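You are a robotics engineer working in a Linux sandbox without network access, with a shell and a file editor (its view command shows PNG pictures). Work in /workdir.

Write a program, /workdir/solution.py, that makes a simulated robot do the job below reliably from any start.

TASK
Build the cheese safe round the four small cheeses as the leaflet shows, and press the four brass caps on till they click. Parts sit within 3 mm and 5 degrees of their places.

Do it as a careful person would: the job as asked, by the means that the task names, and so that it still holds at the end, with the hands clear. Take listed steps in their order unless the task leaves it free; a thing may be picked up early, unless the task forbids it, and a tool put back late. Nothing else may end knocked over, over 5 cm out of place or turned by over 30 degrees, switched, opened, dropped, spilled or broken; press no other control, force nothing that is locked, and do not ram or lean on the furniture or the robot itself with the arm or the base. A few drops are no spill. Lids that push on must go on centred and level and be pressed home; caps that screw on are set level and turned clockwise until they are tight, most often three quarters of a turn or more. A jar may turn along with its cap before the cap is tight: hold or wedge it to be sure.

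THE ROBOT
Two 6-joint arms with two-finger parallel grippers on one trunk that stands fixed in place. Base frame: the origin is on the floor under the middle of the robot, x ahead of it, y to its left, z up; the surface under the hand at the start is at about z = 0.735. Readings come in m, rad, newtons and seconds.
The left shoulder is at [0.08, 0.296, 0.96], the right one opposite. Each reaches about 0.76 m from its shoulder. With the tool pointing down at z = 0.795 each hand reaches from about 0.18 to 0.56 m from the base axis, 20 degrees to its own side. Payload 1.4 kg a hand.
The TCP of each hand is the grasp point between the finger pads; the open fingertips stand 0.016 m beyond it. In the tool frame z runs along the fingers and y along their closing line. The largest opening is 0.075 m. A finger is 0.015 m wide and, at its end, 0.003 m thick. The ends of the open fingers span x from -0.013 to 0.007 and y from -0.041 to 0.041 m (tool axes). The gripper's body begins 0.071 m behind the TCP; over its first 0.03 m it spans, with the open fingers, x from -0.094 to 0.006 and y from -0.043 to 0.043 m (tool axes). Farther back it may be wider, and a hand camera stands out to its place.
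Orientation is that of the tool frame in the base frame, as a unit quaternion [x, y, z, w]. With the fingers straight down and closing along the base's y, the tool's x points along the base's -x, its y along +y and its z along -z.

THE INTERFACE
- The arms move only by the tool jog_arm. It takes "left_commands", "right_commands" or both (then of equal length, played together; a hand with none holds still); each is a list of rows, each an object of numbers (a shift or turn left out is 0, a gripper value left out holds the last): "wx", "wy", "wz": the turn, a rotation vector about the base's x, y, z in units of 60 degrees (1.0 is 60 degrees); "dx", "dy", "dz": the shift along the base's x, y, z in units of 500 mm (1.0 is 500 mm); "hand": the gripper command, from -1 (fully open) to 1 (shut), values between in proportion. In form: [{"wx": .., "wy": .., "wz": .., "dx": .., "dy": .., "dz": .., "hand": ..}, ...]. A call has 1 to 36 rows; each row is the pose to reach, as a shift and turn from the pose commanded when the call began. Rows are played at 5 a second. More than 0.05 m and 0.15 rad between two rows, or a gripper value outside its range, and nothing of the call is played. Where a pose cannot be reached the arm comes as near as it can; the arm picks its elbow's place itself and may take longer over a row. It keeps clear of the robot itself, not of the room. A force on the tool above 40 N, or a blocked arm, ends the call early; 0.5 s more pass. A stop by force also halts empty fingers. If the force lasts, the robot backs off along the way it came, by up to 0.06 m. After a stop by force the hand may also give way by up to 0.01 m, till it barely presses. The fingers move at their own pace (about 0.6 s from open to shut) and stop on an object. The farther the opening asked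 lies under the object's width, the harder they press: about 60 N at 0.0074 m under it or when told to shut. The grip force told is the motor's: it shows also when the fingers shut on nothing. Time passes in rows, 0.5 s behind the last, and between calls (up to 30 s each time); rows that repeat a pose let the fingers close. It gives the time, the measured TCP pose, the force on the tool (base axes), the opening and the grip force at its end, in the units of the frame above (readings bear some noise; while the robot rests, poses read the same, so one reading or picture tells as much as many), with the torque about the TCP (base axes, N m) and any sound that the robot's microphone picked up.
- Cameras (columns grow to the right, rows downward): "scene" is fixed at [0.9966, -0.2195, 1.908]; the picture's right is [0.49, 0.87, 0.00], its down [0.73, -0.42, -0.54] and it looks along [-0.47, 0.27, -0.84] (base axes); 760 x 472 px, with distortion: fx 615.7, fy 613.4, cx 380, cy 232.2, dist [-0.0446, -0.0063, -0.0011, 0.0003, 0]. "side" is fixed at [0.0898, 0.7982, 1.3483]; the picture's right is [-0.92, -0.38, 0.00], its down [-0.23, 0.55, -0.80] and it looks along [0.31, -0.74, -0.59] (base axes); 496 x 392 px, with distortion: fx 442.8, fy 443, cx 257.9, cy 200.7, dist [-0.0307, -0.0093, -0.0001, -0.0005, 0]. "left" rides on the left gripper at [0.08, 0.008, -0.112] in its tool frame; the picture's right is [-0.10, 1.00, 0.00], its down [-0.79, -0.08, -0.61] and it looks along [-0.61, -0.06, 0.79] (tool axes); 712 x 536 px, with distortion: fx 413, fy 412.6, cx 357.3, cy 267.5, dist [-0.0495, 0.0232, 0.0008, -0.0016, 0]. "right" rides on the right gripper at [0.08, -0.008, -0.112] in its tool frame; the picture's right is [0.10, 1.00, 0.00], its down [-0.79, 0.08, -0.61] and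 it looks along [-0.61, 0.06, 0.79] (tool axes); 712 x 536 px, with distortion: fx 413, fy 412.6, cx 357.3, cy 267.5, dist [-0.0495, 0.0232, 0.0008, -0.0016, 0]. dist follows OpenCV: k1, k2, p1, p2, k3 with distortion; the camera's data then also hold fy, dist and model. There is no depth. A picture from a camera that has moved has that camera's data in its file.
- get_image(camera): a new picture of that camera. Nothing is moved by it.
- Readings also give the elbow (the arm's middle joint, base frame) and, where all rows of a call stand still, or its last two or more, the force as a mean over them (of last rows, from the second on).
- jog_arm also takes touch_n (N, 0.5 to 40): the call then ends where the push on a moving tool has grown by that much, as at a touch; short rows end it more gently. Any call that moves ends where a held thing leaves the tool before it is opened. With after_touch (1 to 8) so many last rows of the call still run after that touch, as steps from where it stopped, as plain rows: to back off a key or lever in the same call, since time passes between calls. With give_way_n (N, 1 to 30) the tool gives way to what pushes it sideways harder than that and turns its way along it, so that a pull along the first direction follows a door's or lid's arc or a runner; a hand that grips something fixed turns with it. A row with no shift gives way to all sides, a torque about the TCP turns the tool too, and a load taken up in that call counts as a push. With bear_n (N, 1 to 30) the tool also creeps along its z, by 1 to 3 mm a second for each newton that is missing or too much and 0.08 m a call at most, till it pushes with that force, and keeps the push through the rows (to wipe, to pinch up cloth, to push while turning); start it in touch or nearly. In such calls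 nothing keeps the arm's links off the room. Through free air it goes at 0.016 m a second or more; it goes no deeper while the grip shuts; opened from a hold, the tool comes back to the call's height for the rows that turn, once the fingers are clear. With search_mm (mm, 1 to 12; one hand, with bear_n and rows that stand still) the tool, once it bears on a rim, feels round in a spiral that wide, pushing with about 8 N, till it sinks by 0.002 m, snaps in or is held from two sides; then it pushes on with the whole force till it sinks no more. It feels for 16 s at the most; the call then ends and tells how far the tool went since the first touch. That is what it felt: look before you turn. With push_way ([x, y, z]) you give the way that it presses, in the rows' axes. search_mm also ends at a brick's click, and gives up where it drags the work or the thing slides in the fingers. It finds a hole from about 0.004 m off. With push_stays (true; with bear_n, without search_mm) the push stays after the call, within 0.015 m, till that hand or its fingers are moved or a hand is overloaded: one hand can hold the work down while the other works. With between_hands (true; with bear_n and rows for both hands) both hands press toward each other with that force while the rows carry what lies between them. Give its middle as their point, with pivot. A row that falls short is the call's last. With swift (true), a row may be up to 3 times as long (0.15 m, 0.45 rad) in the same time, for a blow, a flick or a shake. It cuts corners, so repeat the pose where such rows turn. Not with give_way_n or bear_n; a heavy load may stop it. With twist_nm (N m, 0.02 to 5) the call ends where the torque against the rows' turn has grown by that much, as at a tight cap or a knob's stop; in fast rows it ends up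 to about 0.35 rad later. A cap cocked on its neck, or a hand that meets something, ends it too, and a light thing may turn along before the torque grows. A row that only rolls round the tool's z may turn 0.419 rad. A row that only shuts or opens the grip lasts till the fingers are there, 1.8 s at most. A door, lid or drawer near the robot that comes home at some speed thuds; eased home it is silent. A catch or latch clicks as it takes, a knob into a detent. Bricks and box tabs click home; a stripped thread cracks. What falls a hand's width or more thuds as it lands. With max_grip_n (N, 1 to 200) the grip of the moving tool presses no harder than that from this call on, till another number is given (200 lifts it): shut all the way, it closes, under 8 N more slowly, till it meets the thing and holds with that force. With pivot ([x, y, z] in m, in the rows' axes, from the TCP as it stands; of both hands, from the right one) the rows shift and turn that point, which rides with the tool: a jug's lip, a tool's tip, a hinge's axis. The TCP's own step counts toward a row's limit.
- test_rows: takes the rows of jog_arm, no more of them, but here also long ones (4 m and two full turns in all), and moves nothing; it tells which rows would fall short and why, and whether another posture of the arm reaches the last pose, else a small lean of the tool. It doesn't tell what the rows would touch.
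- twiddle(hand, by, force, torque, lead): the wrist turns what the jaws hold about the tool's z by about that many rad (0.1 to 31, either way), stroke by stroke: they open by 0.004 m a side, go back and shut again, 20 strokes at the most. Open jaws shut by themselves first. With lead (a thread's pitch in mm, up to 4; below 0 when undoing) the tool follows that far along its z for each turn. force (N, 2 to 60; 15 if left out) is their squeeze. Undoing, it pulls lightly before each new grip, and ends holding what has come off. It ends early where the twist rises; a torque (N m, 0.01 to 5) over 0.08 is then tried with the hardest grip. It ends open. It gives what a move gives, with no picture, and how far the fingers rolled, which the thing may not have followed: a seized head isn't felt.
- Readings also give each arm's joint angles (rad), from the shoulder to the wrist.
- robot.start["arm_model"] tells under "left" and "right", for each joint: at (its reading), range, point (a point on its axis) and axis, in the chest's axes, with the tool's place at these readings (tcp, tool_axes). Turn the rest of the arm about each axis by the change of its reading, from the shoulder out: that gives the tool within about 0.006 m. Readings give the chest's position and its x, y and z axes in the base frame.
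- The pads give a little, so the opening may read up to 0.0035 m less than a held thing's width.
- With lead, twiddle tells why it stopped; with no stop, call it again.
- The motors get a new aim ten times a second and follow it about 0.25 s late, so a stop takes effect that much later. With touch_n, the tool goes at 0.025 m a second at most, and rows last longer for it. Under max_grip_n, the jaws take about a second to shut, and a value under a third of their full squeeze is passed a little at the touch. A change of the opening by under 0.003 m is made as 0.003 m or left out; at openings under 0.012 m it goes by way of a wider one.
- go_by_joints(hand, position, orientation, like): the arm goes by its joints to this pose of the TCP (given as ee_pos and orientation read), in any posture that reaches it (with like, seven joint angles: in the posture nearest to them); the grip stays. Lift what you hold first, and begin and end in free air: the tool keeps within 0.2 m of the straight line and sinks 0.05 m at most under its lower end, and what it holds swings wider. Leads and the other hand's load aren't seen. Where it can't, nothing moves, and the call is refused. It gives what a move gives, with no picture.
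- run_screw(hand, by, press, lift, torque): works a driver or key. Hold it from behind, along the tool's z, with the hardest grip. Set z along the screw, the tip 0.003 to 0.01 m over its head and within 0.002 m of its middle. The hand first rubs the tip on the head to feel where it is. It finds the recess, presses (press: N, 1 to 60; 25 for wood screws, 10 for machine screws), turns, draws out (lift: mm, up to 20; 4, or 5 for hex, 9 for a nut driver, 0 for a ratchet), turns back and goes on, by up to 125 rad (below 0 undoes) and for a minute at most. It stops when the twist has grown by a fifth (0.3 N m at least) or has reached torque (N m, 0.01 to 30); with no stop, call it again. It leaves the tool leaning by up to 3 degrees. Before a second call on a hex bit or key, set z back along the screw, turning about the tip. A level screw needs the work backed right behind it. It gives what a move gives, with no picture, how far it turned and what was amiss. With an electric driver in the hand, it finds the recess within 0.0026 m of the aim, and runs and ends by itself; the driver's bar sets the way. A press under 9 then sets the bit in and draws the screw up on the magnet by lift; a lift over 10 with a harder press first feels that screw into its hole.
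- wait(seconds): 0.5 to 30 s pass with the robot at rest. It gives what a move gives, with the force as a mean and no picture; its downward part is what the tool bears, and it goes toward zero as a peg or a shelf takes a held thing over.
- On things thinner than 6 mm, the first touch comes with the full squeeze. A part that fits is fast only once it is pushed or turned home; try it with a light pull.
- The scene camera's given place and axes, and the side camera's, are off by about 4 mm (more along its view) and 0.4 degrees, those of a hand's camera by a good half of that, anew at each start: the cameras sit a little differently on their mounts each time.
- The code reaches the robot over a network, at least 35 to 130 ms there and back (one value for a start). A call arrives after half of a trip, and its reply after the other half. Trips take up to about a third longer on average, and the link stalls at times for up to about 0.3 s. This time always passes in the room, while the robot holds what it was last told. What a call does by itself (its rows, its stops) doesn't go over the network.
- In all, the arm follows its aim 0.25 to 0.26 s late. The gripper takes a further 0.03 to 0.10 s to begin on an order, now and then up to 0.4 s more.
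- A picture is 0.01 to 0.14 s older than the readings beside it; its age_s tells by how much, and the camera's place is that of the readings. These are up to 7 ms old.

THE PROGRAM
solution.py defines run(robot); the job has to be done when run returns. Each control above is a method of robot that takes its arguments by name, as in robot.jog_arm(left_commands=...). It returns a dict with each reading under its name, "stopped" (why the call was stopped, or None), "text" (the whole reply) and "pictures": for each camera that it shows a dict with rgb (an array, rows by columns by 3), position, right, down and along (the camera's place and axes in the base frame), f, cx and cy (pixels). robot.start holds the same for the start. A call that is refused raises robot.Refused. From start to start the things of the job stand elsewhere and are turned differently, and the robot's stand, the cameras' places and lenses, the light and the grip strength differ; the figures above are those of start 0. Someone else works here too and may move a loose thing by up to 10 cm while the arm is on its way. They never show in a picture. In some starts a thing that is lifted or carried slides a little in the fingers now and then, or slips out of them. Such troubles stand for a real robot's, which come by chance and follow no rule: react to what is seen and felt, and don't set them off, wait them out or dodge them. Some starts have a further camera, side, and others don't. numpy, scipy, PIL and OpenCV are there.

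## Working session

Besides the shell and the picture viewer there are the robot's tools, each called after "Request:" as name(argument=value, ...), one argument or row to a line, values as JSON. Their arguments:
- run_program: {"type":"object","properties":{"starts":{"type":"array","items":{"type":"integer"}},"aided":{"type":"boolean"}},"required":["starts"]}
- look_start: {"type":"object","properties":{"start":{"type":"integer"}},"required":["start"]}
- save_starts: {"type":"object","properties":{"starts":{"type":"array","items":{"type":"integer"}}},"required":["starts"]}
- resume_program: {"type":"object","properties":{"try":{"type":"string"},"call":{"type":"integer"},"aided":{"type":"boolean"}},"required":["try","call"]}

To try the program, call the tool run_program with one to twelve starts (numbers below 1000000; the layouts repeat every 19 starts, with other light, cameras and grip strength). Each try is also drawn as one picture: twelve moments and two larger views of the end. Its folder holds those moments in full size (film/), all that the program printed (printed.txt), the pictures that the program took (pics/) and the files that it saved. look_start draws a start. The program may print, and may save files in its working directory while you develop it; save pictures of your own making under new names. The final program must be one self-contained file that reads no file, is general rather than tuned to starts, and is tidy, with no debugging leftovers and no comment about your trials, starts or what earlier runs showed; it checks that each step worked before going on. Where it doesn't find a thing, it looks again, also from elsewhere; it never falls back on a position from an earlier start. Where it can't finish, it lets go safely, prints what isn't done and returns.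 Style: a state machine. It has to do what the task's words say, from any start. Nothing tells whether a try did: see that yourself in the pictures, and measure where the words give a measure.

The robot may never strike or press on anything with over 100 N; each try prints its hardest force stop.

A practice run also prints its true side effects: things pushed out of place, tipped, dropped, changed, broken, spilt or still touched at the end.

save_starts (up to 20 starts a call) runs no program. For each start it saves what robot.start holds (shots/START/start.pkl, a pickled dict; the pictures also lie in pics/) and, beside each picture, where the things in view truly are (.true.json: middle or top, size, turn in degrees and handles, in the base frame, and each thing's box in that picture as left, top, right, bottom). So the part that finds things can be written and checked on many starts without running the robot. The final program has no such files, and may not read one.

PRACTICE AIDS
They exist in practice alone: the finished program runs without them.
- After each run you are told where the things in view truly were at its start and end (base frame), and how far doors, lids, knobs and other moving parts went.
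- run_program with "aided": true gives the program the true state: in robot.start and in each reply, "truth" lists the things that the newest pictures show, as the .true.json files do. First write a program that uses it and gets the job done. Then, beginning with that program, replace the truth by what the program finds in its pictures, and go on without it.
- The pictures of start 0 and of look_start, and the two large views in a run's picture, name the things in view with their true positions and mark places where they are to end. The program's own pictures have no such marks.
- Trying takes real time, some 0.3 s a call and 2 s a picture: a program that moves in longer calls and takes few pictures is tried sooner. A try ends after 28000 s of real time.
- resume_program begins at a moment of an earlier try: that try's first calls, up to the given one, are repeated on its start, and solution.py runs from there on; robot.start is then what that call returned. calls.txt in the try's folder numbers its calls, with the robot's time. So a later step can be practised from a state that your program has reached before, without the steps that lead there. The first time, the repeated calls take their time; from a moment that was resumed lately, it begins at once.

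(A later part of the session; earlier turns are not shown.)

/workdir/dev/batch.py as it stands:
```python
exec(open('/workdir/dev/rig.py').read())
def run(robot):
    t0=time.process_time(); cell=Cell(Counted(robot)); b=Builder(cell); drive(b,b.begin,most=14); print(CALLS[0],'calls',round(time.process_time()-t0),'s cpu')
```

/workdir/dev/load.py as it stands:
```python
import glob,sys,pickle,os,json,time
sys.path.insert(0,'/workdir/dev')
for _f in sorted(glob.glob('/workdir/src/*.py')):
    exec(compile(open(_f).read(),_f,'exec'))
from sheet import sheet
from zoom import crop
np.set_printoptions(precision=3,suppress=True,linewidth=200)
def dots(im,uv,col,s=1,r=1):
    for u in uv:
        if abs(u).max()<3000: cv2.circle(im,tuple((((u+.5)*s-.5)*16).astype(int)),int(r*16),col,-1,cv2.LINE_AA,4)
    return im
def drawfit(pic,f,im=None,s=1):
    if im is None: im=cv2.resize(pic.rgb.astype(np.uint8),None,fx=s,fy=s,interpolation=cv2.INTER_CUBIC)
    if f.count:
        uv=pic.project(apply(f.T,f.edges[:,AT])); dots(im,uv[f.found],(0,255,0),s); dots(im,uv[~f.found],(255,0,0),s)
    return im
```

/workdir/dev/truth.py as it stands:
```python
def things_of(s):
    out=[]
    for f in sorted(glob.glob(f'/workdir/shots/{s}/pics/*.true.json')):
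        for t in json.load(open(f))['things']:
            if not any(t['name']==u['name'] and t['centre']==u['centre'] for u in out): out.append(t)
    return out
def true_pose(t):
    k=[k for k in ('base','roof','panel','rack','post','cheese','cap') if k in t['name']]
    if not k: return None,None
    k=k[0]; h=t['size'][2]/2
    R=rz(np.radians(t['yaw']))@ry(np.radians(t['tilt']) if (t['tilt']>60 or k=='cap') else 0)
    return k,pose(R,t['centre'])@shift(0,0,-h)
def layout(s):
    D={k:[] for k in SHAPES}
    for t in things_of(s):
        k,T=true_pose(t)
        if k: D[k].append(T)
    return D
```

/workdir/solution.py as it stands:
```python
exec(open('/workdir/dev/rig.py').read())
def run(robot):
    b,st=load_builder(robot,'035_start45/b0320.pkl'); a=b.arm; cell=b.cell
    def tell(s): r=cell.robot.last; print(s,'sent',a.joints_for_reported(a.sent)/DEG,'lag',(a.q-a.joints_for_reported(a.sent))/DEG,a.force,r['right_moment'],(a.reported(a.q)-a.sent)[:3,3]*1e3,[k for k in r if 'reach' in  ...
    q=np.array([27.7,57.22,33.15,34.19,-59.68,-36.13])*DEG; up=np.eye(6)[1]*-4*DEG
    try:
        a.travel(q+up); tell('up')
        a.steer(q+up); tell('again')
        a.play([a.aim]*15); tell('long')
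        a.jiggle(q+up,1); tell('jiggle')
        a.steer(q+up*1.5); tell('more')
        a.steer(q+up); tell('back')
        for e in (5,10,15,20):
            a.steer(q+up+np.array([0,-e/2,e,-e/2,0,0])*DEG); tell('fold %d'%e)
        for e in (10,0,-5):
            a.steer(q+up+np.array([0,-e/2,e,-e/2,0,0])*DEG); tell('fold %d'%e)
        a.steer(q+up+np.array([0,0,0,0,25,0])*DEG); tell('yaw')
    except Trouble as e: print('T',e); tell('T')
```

```bash
cd /workdir; cat src/80_build.py
```

```text
# ---------------------------------------------------------------- the job

MOST_STEPS, MOST_MISHAPS, MOST_ROUNDS, MOST_STROKES = 900, 40, 6, 8
TONGUE, PITCH = np.array([0.0635, 0, 0]), 5 * DEG


class Builder:
    """The state machine: each state is a method that does one step, checks it and returns the next state."""

    def __init__(self, cell):
        self.cell, self.steps, self.yard, self.eyes = cell, [], None, []
        self.move = self.arm = self.thing = self.how = None
        self.resume = self.overview             # the state that goes on after a mishap
        self.mishaps = self.retries = self.fumbles = self.rounds = self.strokes = self.snaps = 0
        self.weary = False                      # it gives up as soon as the hands are empty

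    def run(self):
        state = self.begin
        for count in range(MOST_STEPS + 30):
            try:
                state = state()
            except Trouble as trouble:
                print("mishap:", trouble)
                self.mishaps, self.retries, state = self.mishaps + 1, self.retries + 1, self.recover
            self.weary = count > MOST_STEPS or self.mishaps > MOST_MISHAPS
            if state is None or self.weary and not (self.arm and self.arm.held):
                break
        self.finish()

    # -- finding the parts

    def begin(self):
        """Takes stock in the first pictures."""
        cell = self.cell
        for name in SIDES:
            cell.see_fingers(cell.lenses[name])
        for name in sorted(cell.lenses, key=lambda name: (name in SIDES, name)):
            cell.scan(cell.lenses[name])
        return self.overview

    def overview(self):
        """With both arms out of the way, the fixed cameras look for what is missing; each hand's camera finds its bearings."""
        cell, self.rounds = self.cell, self.rounds + 1
        if self.rounds > MOST_ROUNDS:
            return None
        self.resume, cell.dropped, cell.unseen[:] = self.survey, [], True
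        for arm in cell.arms.values():
            arm.rest()
        for name in cell.lenses:
            if name not in SIDES:
                cell.scan(cell.shoot(name))
        for arm, base in itertools.product(cell.arms.values(), cell.known("base")):
            cell.glance(base.middle, base, [arm])
        return self.survey

    def survey(self):
        """The hands' cameras look closely at what is only guessed, and all over the table for what is missing."""
        cell, self.resume = self.cell, self.survey
        guessed = [t for t in cell.known() if not t.sure]
        if guessed:
            cell.check(guessed[0])
        elif len(cell.known()) < len(cell.things) and cell.unseen.any():
            k = np.argmin(np.linalg.norm(PATCHES - cell.last_loss, axis=1) + 9 * ~cell.unseen)
            cell.unseen[k] = False
            cell.glance(PATCHES[k])
        elif self.steps:
            return self.choose
        elif len(cell.known()) < len(cell.things) and self.rounds < 2 or len(cell.known("base", "rack", "roof")) < 3:
            return self.overview
        else:
            base = cell.known("base")[0]
            self.steps, self.yard = places(base), yard(base, *cell.known("roof", "rack"))
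            return self.choose
        return self.survey

    # -- choosing

    def choose(self):
        """Picks the next move of the leaflet's next step."""
        self.resume = self.choose
        for place in self.steps[-1]:
            if place.thing and place.open:
                return self.clinch
        at = self.stage()
        if at is None:
            return None
        self.move = move = self.early_move(at) or self.next_move(at)
        if move is None:
            return self.overview
        self.arm, self.thing, self.how = move.arm, move.thing, move.how
        note(*describe(self))
        return self.reach

    def stage(self):
        """Which of the leaflet's steps is due; None after the last."""
        return next((k for k, step in enumerate(self.steps) if any(place.open for place in step)), None)

    def loose(self, kind):
        return [t for t in self.cell.known(kind) if not t.home]

    def early_move(self, at):
        """A part that the growing safe would put out of reach is fetched before."""
        for k in range(at, len(self.steps)):
            for thing in self.loose(self.steps[k][0].kind):
                if thing.kind in ("cheese", "cap") and not thing.handy:
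                    with self.cell.when_filled(self.steps[:k + 1]):
                        thing.handy = can_take(self.cell, thing)
                    if not thing.handy and can_take(self.cell, thing):
                        move = detour(self.cell, thing, self.steps[:k + 1], self.yard)
                        if np.isfinite(move.cost):
                            return move
        return None

    def next_move(self, at):
        """A part that sits askew in a place is set again first. Else the hardest open place gets the part that suits it best.
        Where no part can go straight there, one goes by way of another place or of a spot on the table, or is raked nearer."""
        cell, step, kind, whim = self.cell, self.steps[at], self.steps[at][0].kind, 0.7 * self.retries
        free = [place for place in step if not place.thing]
        askew = [Move(cell, [t], place, whim=whim) for place in free for t in self.loose(kind)
                 if np.linalg.norm((t.T - place.seats()[0])[:2, 3]) < 0.025]
        moves = askew or [Move(cell, self.loose(kind), place, whim=whim) for place in free]
        if kind in ("post", "panel") and self.loose(kind):
            moves = [m if np.isfinite(m.cost) else Move(cell, [p.thing for p in step if p.thing], m.place) for m in moves]
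        good = [m for m in moves if np.isfinite(m.cost)]
        if good:
            return max(good, key=lambda m: (m.thing.home, m.cost))
        for thing in self.loose(kind) if kind not in ("post", "panel") else ():
            move = detour(cell, thing, self.steps[:at + 1], self.yard)
            if not np.isfinite(move.cost) and kind == "cap" and self.strokes < MOST_STROKES:
                move = Stroke(cell, thing, whim + 0.2 * self.strokes)
            if np.isfinite(move.cost):
                return move
        return None

    # -- taking a part

    def approach(self, grip):
        """Brings the hand, opened just enough, above a grip."""
        arm, how = self.arm, self.how
        if how.wide < arm.opening or arm.room(arm.q[None], how.wide)[0] > 0.005:
            arm.grip(how.wide)
        arm.travel(arm.above(self.thing.T @ grip, how.lift + 0.015))
        if how.wide > arm.opening + 0.002:
            arm.grip(how.wide)

    def reach(self):
        """From above the part, makes sure that it is still where it was. Every third try trusts the other views."""
        cell, arm, thing, before = self.cell, self.arm, self.thing, self.thing.T
        self.approach(self.move.grip)
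        picture = cell.shoot(arm.side)
        if thing.kind == "cap" and thing.T[2, 3] < TABLE + 0.02:
            doubted = cell.in_view(picture, thing) > (0.6 if self.move.place else 0.95)
        else:
            doubted = cell.study(picture, thing).get(thing) is False and not thing.home
        if doubted and self.retries % 3 < 2:
            thing.sure = False
            cell.scan(picture)
        way, turn = apart(before @ self.move.grip, thing.T @ self.move.grip)
        note("reach", thing.known, thing.sure, round(way / MM, 1), round(turn / DEG, 1))
        easy = np.isfinite(awkwardness(arm, (thing.T @ self.move.grip)[None], self.how.wide, [thing], 0)[0])
        if thing.known and thing.sure and way < 0.008 and turn < 12 * DEG and easy:
            return self.grasp if self.move.place else self.rake
        self.retries += 1
        return self.survey

    def rake(self):
        """Draws a cap over the table under the fingers, and looks where it has got to."""
        cell, arm, T = self.cell, self.arm, self.thing.T @ self.move.grip
        self.strokes, self.resume = self.strokes + 1, self.survey
        arm.line(moved(T, UP * 0.016))
        arm.settle(moved(T, UP * 0.016), np.zeros(3), 2 * MM, 2, 0.7)
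        cell.lose(self.thing)
        arm.line(T, 0.006)
        note("rake", (arm.T - T)[:3, 3] / MM, arm.force)
        arm.line(moved(T, self.move.way), 0.005)
        note("raked", (arm.T - T)[:3, 3] / MM, arm.force)
        arm.withdraw(0.05)
        cell.scan(cell.shoot(arm.side))
        return self.survey

    def close_in(self, grip):
        arm, thing = self.arm, self.thing
        arm.line(moved(thing.T @ grip, UP * 0.007))
        self.cell.look(arm.side, thing)
        miss = arm.settle(thing.T @ grip, np.zeros(3), 1.5 * MM, 3, 0.7)
        arm.grip(0, self.how.force)
        note("grasp miss", miss / MM, "opening", round(arm.opening / MM, 1), arm.squeeze)
        if not self.holding():
            thing.loosen(thing.play(3))
            raise Trouble("missed the " + thing.kind)

    def clicked(self):
        """Whether a cap has clicked since it was picked up."""
        return self.thing.kind == "cap" and self.cell.snaps > self.snaps

    def holding(self):
        return -0.005 < self.arm.opening - self.how.width < 0.008

    def grasp(self):
        arm, thing, how, move = self.arm, self.thing, self.how, self.move
        self.close_in(move.grip)
        for place in sum(self.steps, []):
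            if place.thing is thing:
                place.empty()
        move.origin, self.snaps, self.fumbles = thing.T, self.cell.snaps, 0
        thing.hand_to(arm)
        arm.held, thing.shape = thing, SHAPES.get("shaded " + thing.kind, thing.shape)
        thing.local = inv(move.hold) @ move.grip @ thing.local
        thing.local[1, 3] -= apply(thing.local, move.hold[:3, 3])[1]
        thing.loosen(thing.play(1.2) + spread(0.3, 0.8))
        self.resume = self.reconsider
        arm.withdraw(how.lift)
        self.cell.look(arm.side, thing)
        note("in hand", pose_step(thing.local @ move.hold) * U)
        return self.resume

    # -- putting a part

    def reconsider(self):
        """Picks the seat for the load as it lies in the fingers. A load that has none, or has failed often, is put back."""
        cell, thing, move = self.cell, self.thing, self.move
        if isinstance(move.place, Station) and self.fumbles < 2 and move.revise([move.place]):
            return self.set_down
        free, slots = [place for place in self.steps[self.stage()] if place.kind == thing.kind and not place.thing], free_slots(cell, thing)
        stations = [] if slots and not (self.weary and self.fumbles % 3 == 2) else [Station(free_poses(cell, thing, self.yard))]
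        for choice in (free, stations, slots) if self.fumbles % 6 < 4 and not self.weary else (stations, slots, free):
            if move.revise(choice):
                note("reconsider", type(move.place).__name__, self.seat()[:3, 3], move.turn, move.short)
                return self.set_down if choice is stations else self.carry
        raise Trouble("no place for the " + thing.kind + " is within reach")

    def seat(self):
        return self.move.place.seats()[self.move.turn]

    def tool_at(self, height):
        """Where the tool is when its load is this high above the seat."""
        return moved(self.seat(), UP * height) @ inv(self.thing.local)

    def offset(self):
        return pose_step(inv(self.seat()) @ self.thing.T)

    def height(self, point=(0, 0, 0)):
        """How high a point of the part is above the seat."""
        return apply(inv(self.seat()) @ self.thing.T, point)[2]

    def sight_load(self, *cameras, seen=()):
        """Looks how the part lies to its carrier. Tells for each thing in sight whether any camera has found it."""
        seen = dict(seen)
        for camera in cameras:
            for thing, found in self.cell.look(camera, self.thing, self.move.place.carrier.thing).items():
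                seen[thing] = found or seen.get(thing, False)
            note("   offset", self.offset() * U, true_error(self))
        return seen

    def let_go(self, opening):
        self.thing.hand_to(None)
        self.arm.held, self.arm.claims = None, []
        self.arm.grip(opening, self.how.force)

    def set_down(self):
        """Puts the load on the table, and looks how it has come to lie."""
        cell, arm, thing = self.cell, self.arm, self.thing
        arm.travel(arm.above(self.tool_at(self.move.short), HOVER))
        cell.look(arm.side, thing)
        arm.line(self.tool_at(self.move.short), 0.008)
        arm.settle(self.tool_at(self.move.short), np.zeros(3), 3 * MM, 1, 0.7)
        self.resume = self.survey
        cell.misplace(thing, self.seat())
        self.let_go(self.how.wide)
        arm.withdraw(0.05)
        cell.scan(cell.shoot(arm.side))
        return self.survey

    def carry(self):
        """Brings the load above its place, and the other hand to where its camera sees both: to several spots, if doubt is left."""
        cell, arm, thing, move, place = self.cell, self.arm, self.thing, self.move, self.move.place
        arm.travel(arm.above(self.tool_at(place.entry), max(HOVER, place.near)))
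        thing.loosen(thing.play(0.5))
        self.sight_load(arm.side)
        arm.steer(arm.above(self.tool_at(place.entry), place.near))
        arm.claims = [arm.joints_for(self.tool_at(h))[0] for h in (place.entry, place.entry / 2, 0)]
        spot, carrier, seen = self.seat()[:3, 3] + UP * (place.entry + 0.01), place.carrier.thing, {}
        for view in range(3):
            self.eyes = [arm.other.side] * cell.watch(arm.other, thing, carrier, spot, view + self.retries > 0) + [arm.side]
            seen = self.sight_load(*self.eyes, seen=seen)
            note("doubt", np.sqrt(np.linalg.eigvalsh(cell.belief.doubt(carrier, thing)[:2, :2]).max()) / MM)
            if np.linalg.eigvalsh(cell.belief.doubt(carrier, thing)[:2, :2]).max() < (0.45 * MM) ** 2:
                break
        if not any(found for t, found in seen.items() if t.home or t.kind == "base") and cell.follow(cell.known("base")[0]):
            raise Trouble("the safe has been shifted")
        if not seen.get(thing, self.retries > 0 and self.holding()):
            raise Trouble("lost sight of the " + thing.kind)
        turn = move.turn
        if not move.revise([place]):
            raise Trouble("the " + thing.kind + " lies badly in the fingers")
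        if move.turn != turn:
            return self.carry
        if thing.kind == "panel" and not isinstance(place, Slot):
            return self.slot_in
        return self.tuck if thing.kind in ("rack", "post") else self.lower

    def push(self, T, point, force):
        return self.arm.pushing(self.arm.joints_for(T)[0], apply(T, point), force)

    def tuck(self):
        """A square foot into a square hole: tilted, one corner dips in, slides into the hole's corner, and the rest follows."""
        arm, thing, seat = self.arm, self.thing, self.seat()
        half, tilt, dip = {"post": (6, 10 * DEG, -0.001), "rack": (55.5, 7 * DEG, -0.007)}[thing.kind]

        def at(corner, height, back, tilt):
            low, way = np.r_[corner * half * MM, 0], unit(np.r_[corner, 0])
            T = pose(rot(np.cross(UP, way) * tilt), low - way * back + UP * (self.move.place.entry + height))
            return seat @ T @ pose(None, -low) @ inv(thing.local)

        costs = awkwardness(arm, np.array([at(c, 0, 0, tilt) for c in CORNERS]), self.how.width, [thing], -1)
        corner = CORNERS[np.argmin(costs + self.cell.rng.uniform(0, 0.3 + self.retries, 4))]
        tip, way = apply(thing.local, np.r_[corner * half * MM, 0]), seat[:3, :3] @ unit(np.r_[corner, 0])
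        arm.line(at(corner, 0.006, 0.0045, tilt))
        arm.settle(at(corner, 0.006, 0.0045, tilt), tip, 1.2 * MM, 3, 0.7)
        arm.steer(self.push(at(corner, dip, 0.0045, tilt), tip, -3 * UP), step=0.004)
        arm.jiggle(self.push(at(corner, dip, 0, tilt), tip, 3 * way - 3.5 * UP), 0.5)
        note("slide", self.offset() * U, arm.force)
        arm.steer(self.push(at(corner, min(dip, -0.003), 0, 0), tip, 1.5 * way - 5 * UP), step=0.006)
        note("right", self.offset() * U, arm.force)
        return self.press_home

    def dip(self, aim, point, within, depth):
        """Lines a point of the load up just above where it lies at the pose aim (given from the seat), and lets it sink."""
        arm, thing = self.arm, self.thing
        for _ in range(5):
            tip = apply(thing.local, point)
            start = arm.nodded(arm.joints_for(self.seat() @ aim @ inv(thing.local))[0], tip, -0.005)
            arm.settle(arm.frames(start)[-1], tip, 0.6 * within, 4, 0.7)
            self.sight_load(*self.eyes)
            tip, height = apply(thing.local, point), self.height(point) - apply(aim, point)[2]
            miss = apply(inv(self.seat()) @ arm.frames(arm.nodded(arm.q, tip, height))[-1], tip) - apply(aim, point)
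            note("miss", miss / MM, round(height / MM, 1))
            if height > 0.017:
                raise Trouble("the " + thing.kind + " is caught on something")
            if np.linalg.norm(miss[:2]) < within:
                break
        arm.steer(arm.nodded(arm.joints_for_reported(arm.aim), tip, height + depth), step=0.003)
        note("nod", (apply(inv(self.seat()) @ thing.T, point) - apply(aim, point)) / MM, arm.force)

    def lower(self):
        within = {"cheese": 1.8, "roof": 1.5}.get(self.thing.kind, 1.3) * MM
        self.dip(shift(0, 0, self.move.place.entry), np.zeros(3), within, 0.007)
        return self.press_home

    def slot_in(self):
        """A panel goes in tilted: first one tongue, then the other, each a little clear of its groove's floor."""
        arm, thing, entry = self.arm, self.thing, self.move.place.entry

        def aim(low, end):
            return pose(ry(low * PITCH), end * (TONGUE - (0.0017, 0, 0)) + UP * entry) @ pose(None, -end * TONGUE)

        tools = np.array([self.seat() @ aim(low, low) @ inv(thing.local) for low in (1, -1)])
        low = (1, -1)[np.argmin(awkwardness(arm, tools, self.how.width, [thing], -1) + self.cell.rng.uniform(0, 0.3 + self.retries, 2))]
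        arm.steer(arm.above(self.tool_at(entry), 0.014), step=0.008)
        for end in (low, -low):
            self.dip(aim(low, end), end * TONGUE, 1.1 * MM, 0.009)
            if self.height(end * TONGUE) > entry - 0.004:
                arm.jiggle(self.push(moved(self.seat() @ aim(low, end), -0.006 * UP) @ inv(thing.local), apply(thing.local, end * TONGUE), -UP), 0.7)
                note("jiggle", self.height(end * TONGUE) / MM, arm.force)
            if self.height(end * TONGUE) > entry - 0.003:
                raise Trouble("the panel rests on a post")
        arm.jiggle(arm.joints_for(self.tool_at(entry - 0.02))[0], 0.4)
        note("level", self.offset() * U, arm.force)
        arm.line(self.tool_at(self.move.short + 0.004), 0.008)
        return self.press_home

    def press_home(self):
        arm, thing, short = self.arm, self.thing, self.move.short
        force = {"cheese": 1.5, "cap": 2, "panel": 4}.get(thing.kind, 7) * (short == 0)
        arm.jiggle(self.push(self.tool_at(short), thing.local[:3, 3], -force * UP), 0.6)
        note("press", self.offset() * U, arm.force)
        arm.steer(arm.joints_for(self.tool_at(max(short, self.height())))[0], step=0.008)
        thing.loosen(thing.play(1))
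        self.sight_load(*self.eyes)
        if self.height() > self.move.place.slack or np.linalg.norm(self.offset()[:2]) > 0.007:
            raise Trouble("the " + thing.kind + " did not go down")
        return self.release

    def release(self):
        self.resume, self.move.origin = self.inspect, self.thing.T
        self.let_go(self.how.ajar)
        self.arm.withdraw(0.04)
        return self.inspect

    def inspect(self):
        """Looks, from new sides if need be, whether the part sits in its place."""
        cell, thing, place, carrier = self.cell, self.thing, self.move.place, self.move.place.carrier.thing
        high = (self.move.short + place.proud) / 2
        thing.reset(inv(carrier.T) @ moved(self.seat(), UP * high), spread(np.array([1.5, 1.5, 1.5 + high / MM]), 2), carrier)
        seen = self.sight_load(*self.eyes).get(thing)
        for arm in (self.arm, self.arm.other):
            if not (seen and place.suits(self.offset())) and cell.watch(arm, thing, carrier, thing.middle, True):
                seen = self.sight_load(arm.side).get(thing) or seen
        if not seen and not self.clicked():
            cell.misplace(thing, self.move.origin)
            return self.survey
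        if place.suits(self.offset()) or self.clicked():
            place.fill(thing, self.seat())
            self.retries, self.rounds, cell.dropped = 0 if thing.home else self.retries, 1, []
            return self.choose
        self.resume = self.choose
        raise Trouble("the " + thing.kind + " sits askew")

    def clinch(self):
        """Takes a cap anew from above, and presses harder and harder until it clicks."""
        cell, place = self.cell, next(place for place in self.steps[-1] if place.thing and place.open)
        self.thing, self.how = thing, how = place.thing, HANDLING["cap"]
        if not self.clicked():
            place.presses += 1
            upright = 4 * lean(how.grips @ pose(DOWN)) ** 2 + cell.rng.uniform(0, place.presses - 1, len(how.grips))
            costs = {arm: cost_to_take(arm, thing, how, thing.T) + upright for arm in cell.arms.values()}
            self.arm = arm = min(costs, key=lambda arm: costs[arm].min())
            grip = how.grips[costs[arm].argmin()]
            note("clinch", arm.side, costs[arm].min(), lean(grip @ pose(DOWN)) / DEG)
            self.approach(grip)
            cell.look(arm.side, thing)
            self.close_in(grip)
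            q = arm.q
            for force in (10, 16, 22, 27, 32, 36):
                if not self.clicked():
                    arm.steer(arm.pushing(q, thing.T[:3, 3], -force * UP), step=0.012)
                    note("clinch", force, (arm.T - arm.frames(q)[-1])[:3, 3] / MM, arm.force)
            arm.steer(q, step=0.015)
            arm.grip(how.ajar)
            arm.withdraw(0.04)
        if not self.clicked():
            raise Trouble("the cap did not click")
        place.done, self.retries = True, 0
        return self.choose

    # -- mishaps and the end

    def recover(self):
        """The hand backs off. A load that it still holds is tried again; one that is gone is sought."""
        arm, thing = self.arm, self.thing
        for each in self.cell.arms.values():
            each.claims = []
            if not each.aim_known:
                each.set_aim()
        if arm is None:
            return self.resume
        with contextlib.suppress(Trouble):
            if self.retries > 1 or arm.room(arm.q[None])[0] < min(0.01, arm.room(arm.q[None], ignore=[arm.other])[0]):
                arm.other.rest(False)
        over = arm.held and np.linalg.norm(self.offset()[:2]) < 0.03
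        if arm.held and not self.holding():
            thing.hand_to(None)
            arm.held, self.resume = None, self.inspect if over and isinstance(self.move.place, Place) else self.survey
            if self.resume == self.survey:
                self.cell.misplace(thing, self.move.origin)
        if over and arm.held and self.clicked():
            return self.release
        if arm.held:
            self.fumbles += 1
            thing.loosen(thing.play(2))
        elif arm.opening < self.how.ajar - 0.003:
            arm.grip(self.how.ajar)
        if over and arm.held and self.height() < self.move.place.entry + HOVER:
            arm.withdraw(self.move.place.entry + HOVER + 0.005 - self.height())
        elif not arm.held and arm.room(arm.q[None], ignore=[arm.other])[0] < 0.01:
            arm.withdraw(0.03)
        return self.resume

    def finish(self):
        """Takes the hands away, and tells what is not done."""
        for arm in self.cell.arms.values():
            with contextlib.suppress(Trouble):
                arm.rest()
        left = collections.Counter(place.kind for place in sum(self.steps or places(None), []) if not place.done)
        print("Not done: " + ", ".join(f"{count} x {kind}" for kind, count in left.items()) if left else "The cheese safe is built.")


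def run(robot):
    Builder(Cell(robot)).run()
```

```bash
cd /workdir; cp dev/batch.py solution.py; rm -rf /tmp/src_038; cp -r src /tmp/src_038; cat dev/rig.py; df -h /workdir | tail -1
```

```text
# development rig: loads the sources, adds logging, state files and truth helpers
exec(open('/workdir/dev/load.py').read()); exec(open('/workdir/dev/truth.py').read())
import copy
U=np.array([1e3]*3+[1/DEG]*3)
np.set_printoptions(precision=2,suppress=True,linewidth=220)
_log=open('log.txt','w') if '/runs/' in os.getcwd() or not os.getcwd().endswith('workdir') else sys.stdout
CALLS=[0]
def log(*a): print('[%d]'%CALLS[0],*a,file=_log,flush=True)
class Counted:
    def __init__(s,r,n=0): s.r=r; s.start=r.start; s.Refused=r.Refused; CALLS[0]=n; s.last=r.start
    def __getattr__(s,k):
        f=getattr(s.r,k)
        def g(**kw):
            out=f(**kw); CALLS[0]+=1; s.last=out; return out
        return g
def add_thing(cell,k,T,cov):
    th=next(t for t in cell.things if t.kind==k and not t.known); th.reset(T,cov); th.known=th.sure=True; cell.chart(); return th
def seed_from_truth(cell):
    for t in cell.robot.start['truth']:
        k,T=true_pose(t)
        if k:
            tilt=0.05 if k in('base','roof','rack') else 1.0 if t['tilt']==0 else 12
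            A=adjoint(shift(0,0,.013*(k=='cheese')))
            add_thing(cell,k,T,A@spread(np.array([.5,.5,.3]),np.array([tilt,tilt,.01 if k in('cheese','cap') else .5]))@A.T)
ALLSHAPES=[v for k,v in SHAPES.items() if k!='bare cap']+[c.shape for v in CLUES.values() for c in v]
def state_of(cell):
    nodes=cell.belief.nodes; S=[]
    for n in nodes:
        d={k:(('node',nodes.index(v)) if any(v is m for m in nodes) else v) for k,v in n.__dict__.items() if k not in('belief','cell','shape','reply','members','whole')}
        if hasattr(n,'members'): d['members']=[nodes.index(m) for m in n.members]
        if hasattr(n,'shape'): d['shape']=ALLSHAPES.index(n.shape)
        S.append((type(n).__name__,d))
    return dict(cov=cell.belief.cov,nodes=S,cameras={k:nodes.index(v) for k,v in cell.cameras.items()},things=[nodes.index(t) for t in cell.things],call=CALLS[0],more={k:v for k,v in cell.__dict__.items() if k in('dropped','unseen','last_loss','snaps','ground')})
def cell_from(st,robot=None):
    cell=Cell.__new__(Cell); cell.robot=robot; cell.belief=B=Belief(); cell.rng=np.random.default_rng(0); B.cov=st['cov'].copy()
    B.nodes=[globals()[c].__new__(globals()[c]) for c,d in st['nodes']]
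    for n,(c,d) in zip(B.nodes,st['nodes']):
        n.belief=B
        for k,v in d.items(): setattr(n,k,B.nodes[v[1]] if isinstance(v,tuple) and len(v)==2 and isinstance(v[0],str) and v[0]=='node' else v.copy() if isinstance(v,np.ndarray) else v)
        if c=='Arm': n.cell=cell
        if c=='Thing': n.handy=d.get('handy',False); n.shape=ALLSHAPES[n.shape]
    for n in B.nodes:
        if isinstance(n,Thing): n.glances=getattr(n,'glances',0); M=[B.nodes[i] for i in getattr(n,'members',[])]; n.members=[]; n.whole=None; M and n.carry(M)
        if isinstance(n,Arm) and not hasattr(n,'sent'): n.sent=n.aim
    cell.last_loss=PATCHES.mean(0); cell.snaps=0; cell.dropped=[]; cell.ground=0.16+3*np.maximum(CHART[...,0]-.6,0)
    cell.arms={n.side:n for n in B.nodes if isinstance(n,Arm)}; cell.left,cell.right=cell.arms['left'],cell.arms['right']
    cell.cameras={k:B.nodes[i] for k,i in st['cameras'].items()}; cell.things=[B.nodes[i] for i in st['things']]
    cell.__dict__.update(copy.deepcopy(st['more'])); cell.imagined=[]; cell.chart(); lenses(cell)
    return cell
def save(cell,name,**extra): pickle.dump(dict(state_of(cell),extra=extra),open(name,'wb'))
def name_of(cell,t): return '%s%d'%(t.kind,[u for u in cell.things if u.kind==t.kind].index(t))
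_snap,_match,_study=Cell.shoot,Cell.match,Cell.study
FITS=[]
def snap(cell,cam):
    reply=cell.call('get_image',camera=cam); data=reply['pictures'][cam]; cell.pic=Picture(cam,data); cell.truth=reply.get('truth')
    if _log is not sys.stdout: save(cell,'s%04d.pkl'%CALLS[0],cam=cam,truth=cell.truth,data={k:(cv2.imencode('.png',v)[1] if k=='rgb' else v) for k,v in data.items()})
    return cell.pic
def match(cell,pic,t,more=0):
    f=_match(cell,pic,t,more); FITS.append((t,f,pose_step(inv(cell.belief.relative(cell.cameras[pic.camera],t)[0])@f.T)*U)); return f
def study(cell,pic,*wanted):
    FITS.clear(); t0=time.process_time(); seen=_study(cell,pic,*wanted); cam=pic.camera
    log('look',cam,'%.1fs'%(time.process_time()-t0),' | '.join('%s%s n%d s%.2f x%.0f d%.1f,%.1f,%.1f r%.1f'%('' if seen.get(t) else '!',name_of(cell,t),f.count,f.share,f.surprise,*d[:3],np.linalg.norm(d[3:])) for t,f,d in FITS))
    im=cv2.resize(pic.rgb.astype(np.uint8),None,fx=1.5,fy=1.5,interpolation=cv2.INTER_CUBIC)
    for t,f in {t:f for t,f,d in FITS}.items(): drawfit(pic,f,im,1.5)
    cell.overlay=im
    if _log is not sys.stdout: cv2.imwrite('l%04d.jpg'%CALLS[0],im[:,:,::-1])
    return seen
Cell.shoot=Cell.snap=snap; Cell.match,Cell.study=match,study
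def replay(path):
    st=pickle.load(open(path,'rb')); cell=cell_from(st); d=dict(st['extra']['data']); d['rgb']=cv2.imdecode(d['rgb'],1)
    class R:
        def get_image(s,camera): return {'pictures':{camera:d}}
    cell.robot=R(); return cell,st['extra']['cam']
def resume(robot,path):
    st=pickle.load(open(glob.glob('/workdir/runs/'+path)[0],'rb')); return cell_from(st,Counted(robot,st['call'])),st['extra']
note=log
def lenses(cell):
    st=pickle.load(open('/workdir/shots/0/start.pkl','rb')); cell.lenses={k:Picture(k,v) for k,v in st['pictures'].items()}
def save_builder(b,state):
    cell=b.cell; ix=lambda t: None if t is None else cell.things.index(t); P=sum(b.steps,[]) if b.steps else []
    d={k:v for k,v in b.__dict__.items() if k not in('cell','steps','move','arm','thing','how','glances','resume')}
    H=lambda h:[k for k in HANDLING if HANDLING[k] is h][0]
    m=None if not b.move else {k:(v.side if k=='arm' else ix(v) if k=='thing' else H(v) if k=='how' else (P.index(v) if v in P else ('slot',ix(v.carrier.thing),v.local) if isinstance(v,Slot) else v and v.poses) if k=='place' else v) for k,v in b.move.__dict__.items()}
    save(cell,'b%04d.pkl'%CALLS[0],state=state.__name__,placed=[ix(p.thing) for p in P],done=[p.done for p in P],presses=[p.presses for p in P],resume=b.resume.__name__,now=(b.arm and b.arm.side,ix(b.thing),b.how and H(b.how)),move=m,rest=d)
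def load_builder(robot,path):
    cell,ex=resume(robot,path); b=Builder(cell); b.__dict__.update(ex['rest']); b.steps=places(cell.known('base')[0]) if ex['placed'] else []; P=sum(b.steps or [],[])
    for p,i in zip(P,ex['placed']): p.thing=None if i is None else cell.things[i]
    for p,d in zip(P,ex.get('done',[])): p.done=d
    for p,d in zip(P,ex.get('presses',[])): p.presses=d
    if 'done' not in ex:
        for p in P:
            if p.thing: p.fill(p.thing,min(p.seats(),key=lambda T:apart(T,p.thing.T)[1]))
    b.resume=getattr(b,ex.get('resume','choose'))
    if ex['move']:
        b.move=m=Move.__new__(Move); m.__dict__.update(ex['move']); m.arm=b.arm=cell.arms[m.arm]; m.thing=b.thing=cell.things[m.thing]
        m.place=P[m.place] if isinstance(m.place,int) else None if m.place is None else Slot(cell.things[m.place[1]],m.place[2]) if isinstance(m.place,tuple) else Station(m.place); m.how=b.how=HANDLING[m.how]
    if ex.get('now') and ex['now'][0]: b.arm,b.thing,b.how=cell.arms[ex['now'][0]],cell.things[ex['now'][1]],HANDLING[ex['now'][2]]
    return b,getattr(b,ex['state'])
def describe(b):
    m=b.move; a=["move",b.thing.kind,b.arm.side,round(m.cost,1),b.thing.T[:3,3],type(m.place).__name__,"tilt",round(lean(b.thing.T@m.grip@pose(DOWN))/DEG)]
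    return a+([round(lean(b.seat()@m.hold@pose(DOWN))/DEG),b.seat()[:3,3],m.grip[:3,3]/MM,m.short] if m.place else ['STROKE',m.way*1e3,'bank',np.arcsin((b.thing.T@m.grip)[2,1])/DEG])
def true_error(b):
    "error of the estimated part against its carrier, in the seat's axes (aided runs)"
    tr=getattr(b.cell,'truth',None); t=b.thing; base=b.cell.known('base')[0]
    if not tr: return ''
    B=[u for u in tr if 'base' in u['name']]; M=[u for u in tr if t.kind in u['name']]
    if not B or not M: return ''
    Bt=true_pose(B[0])[1]; Bt=min(Bt@about_z(4),key=lambda T:apart(T,base.T)[1]); E=Bt@inv(base.T)@t.T; u=min(M,key=lambda u:np.linalg.norm(u['centre']-E[:3,3]))
    d=(apply(E,(0,0,u['size'][2]/2))-u['centre'])@(Bt@inv(base.T)@b.seat())[:3,:3]/MM
    if np.linalg.norm(d)>40: return ''
    return 'ERR %.1f %.1f %.1f yaw %.1f tilt %.1f/%.1f'%(*d,wrap(heading(E[:3,0])-u['yaw']*DEG,np.pi/2)/DEG*(t.kind not in('cheese','cap')),lean(E)/DEG,u['tilt'])
def drive(b,state,stop=lambda b,s:False,most=8,steps=MOST_STEPS):
    for _ in range(steps):
        save_builder(b,state); log('==',state.__name__)
        if stop(b,state): return
        try: state=state()
        except Trouble as e:
            log('TROUBLE',e); print('T',CALLS[0],str(e)[:60]); b.mishaps+=1; b.retries+=1; state=b.recover
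        b.weary=b.mishaps>=most
        if state is None or b.weary and not (b.arm and b.arm.held) or b.mishaps>most+8: break
    log('== end'); b.finish()
def compare(cell,n):
    D=layout(n%19); out=[]; B=cell.known('base')
    for k,c in KIT.items():
        K=cell.known(k)
        if len(K)<c: out.append('MISS %s x%d'%(k,c-len(K)))
        out+=['UNSURE '+k for t in K if not t.sure]
        for T in D.get(k,[]):
            if not K: continue
            m=SHAPES[k].middle; t=min(K,key=lambda t:np.linalg.norm(apply(t.T,m)-apply(T,m))); d=apply(t.T,m)-apply(T,m)
            if B: d-=(B[0].T[:3,3]-D['base'][0][:3,3])*[1,1,0]
            e=np.linalg.norm(d)*1000
            a=np.degrees(np.arccos(np.clip(t.T[:3,2]@T[:3,2],-1,1))) if k=='cap' else abs(lean(t.T)/DEG-[u['tilt'] for u in things_of(n%19) if 'cheese' in u['name'] and np.linalg.norm(u['centre']-apply(T,m))<.005][0]) if k=='cheese' else abs(wrap(heading(t.T[:3,0])-heading(T[:3,0]),np.pi if k in('rack','panel') else np.pi/2))/DEG
            if e>5 or a>(8 if k in('cap','cheese') else 2): out.append('%s e%.0f a%.0f'%(k,e,a))
    return out
def which(cell):
    B=cell.known('base')[0].T[:2,3]; R=cell.known('roof')[0].T[:2,3]
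    return min(range(19),key=lambda n:np.linalg.norm(layout(n)['base'][0][:2,3]-B)+np.linalg.norm(layout(n)['roof'][0][:2,3]-R))
_call=Cell.call
def spy(cell,control,**kw):
    r=_call(cell,control,**kw); cell.last_truth=r.get('truth')
    if r.get('heard'): log('HEARD',r['heard'])
    return r
Cell.call=spy
/dev/vda        252G   19G   63G  24% /
```

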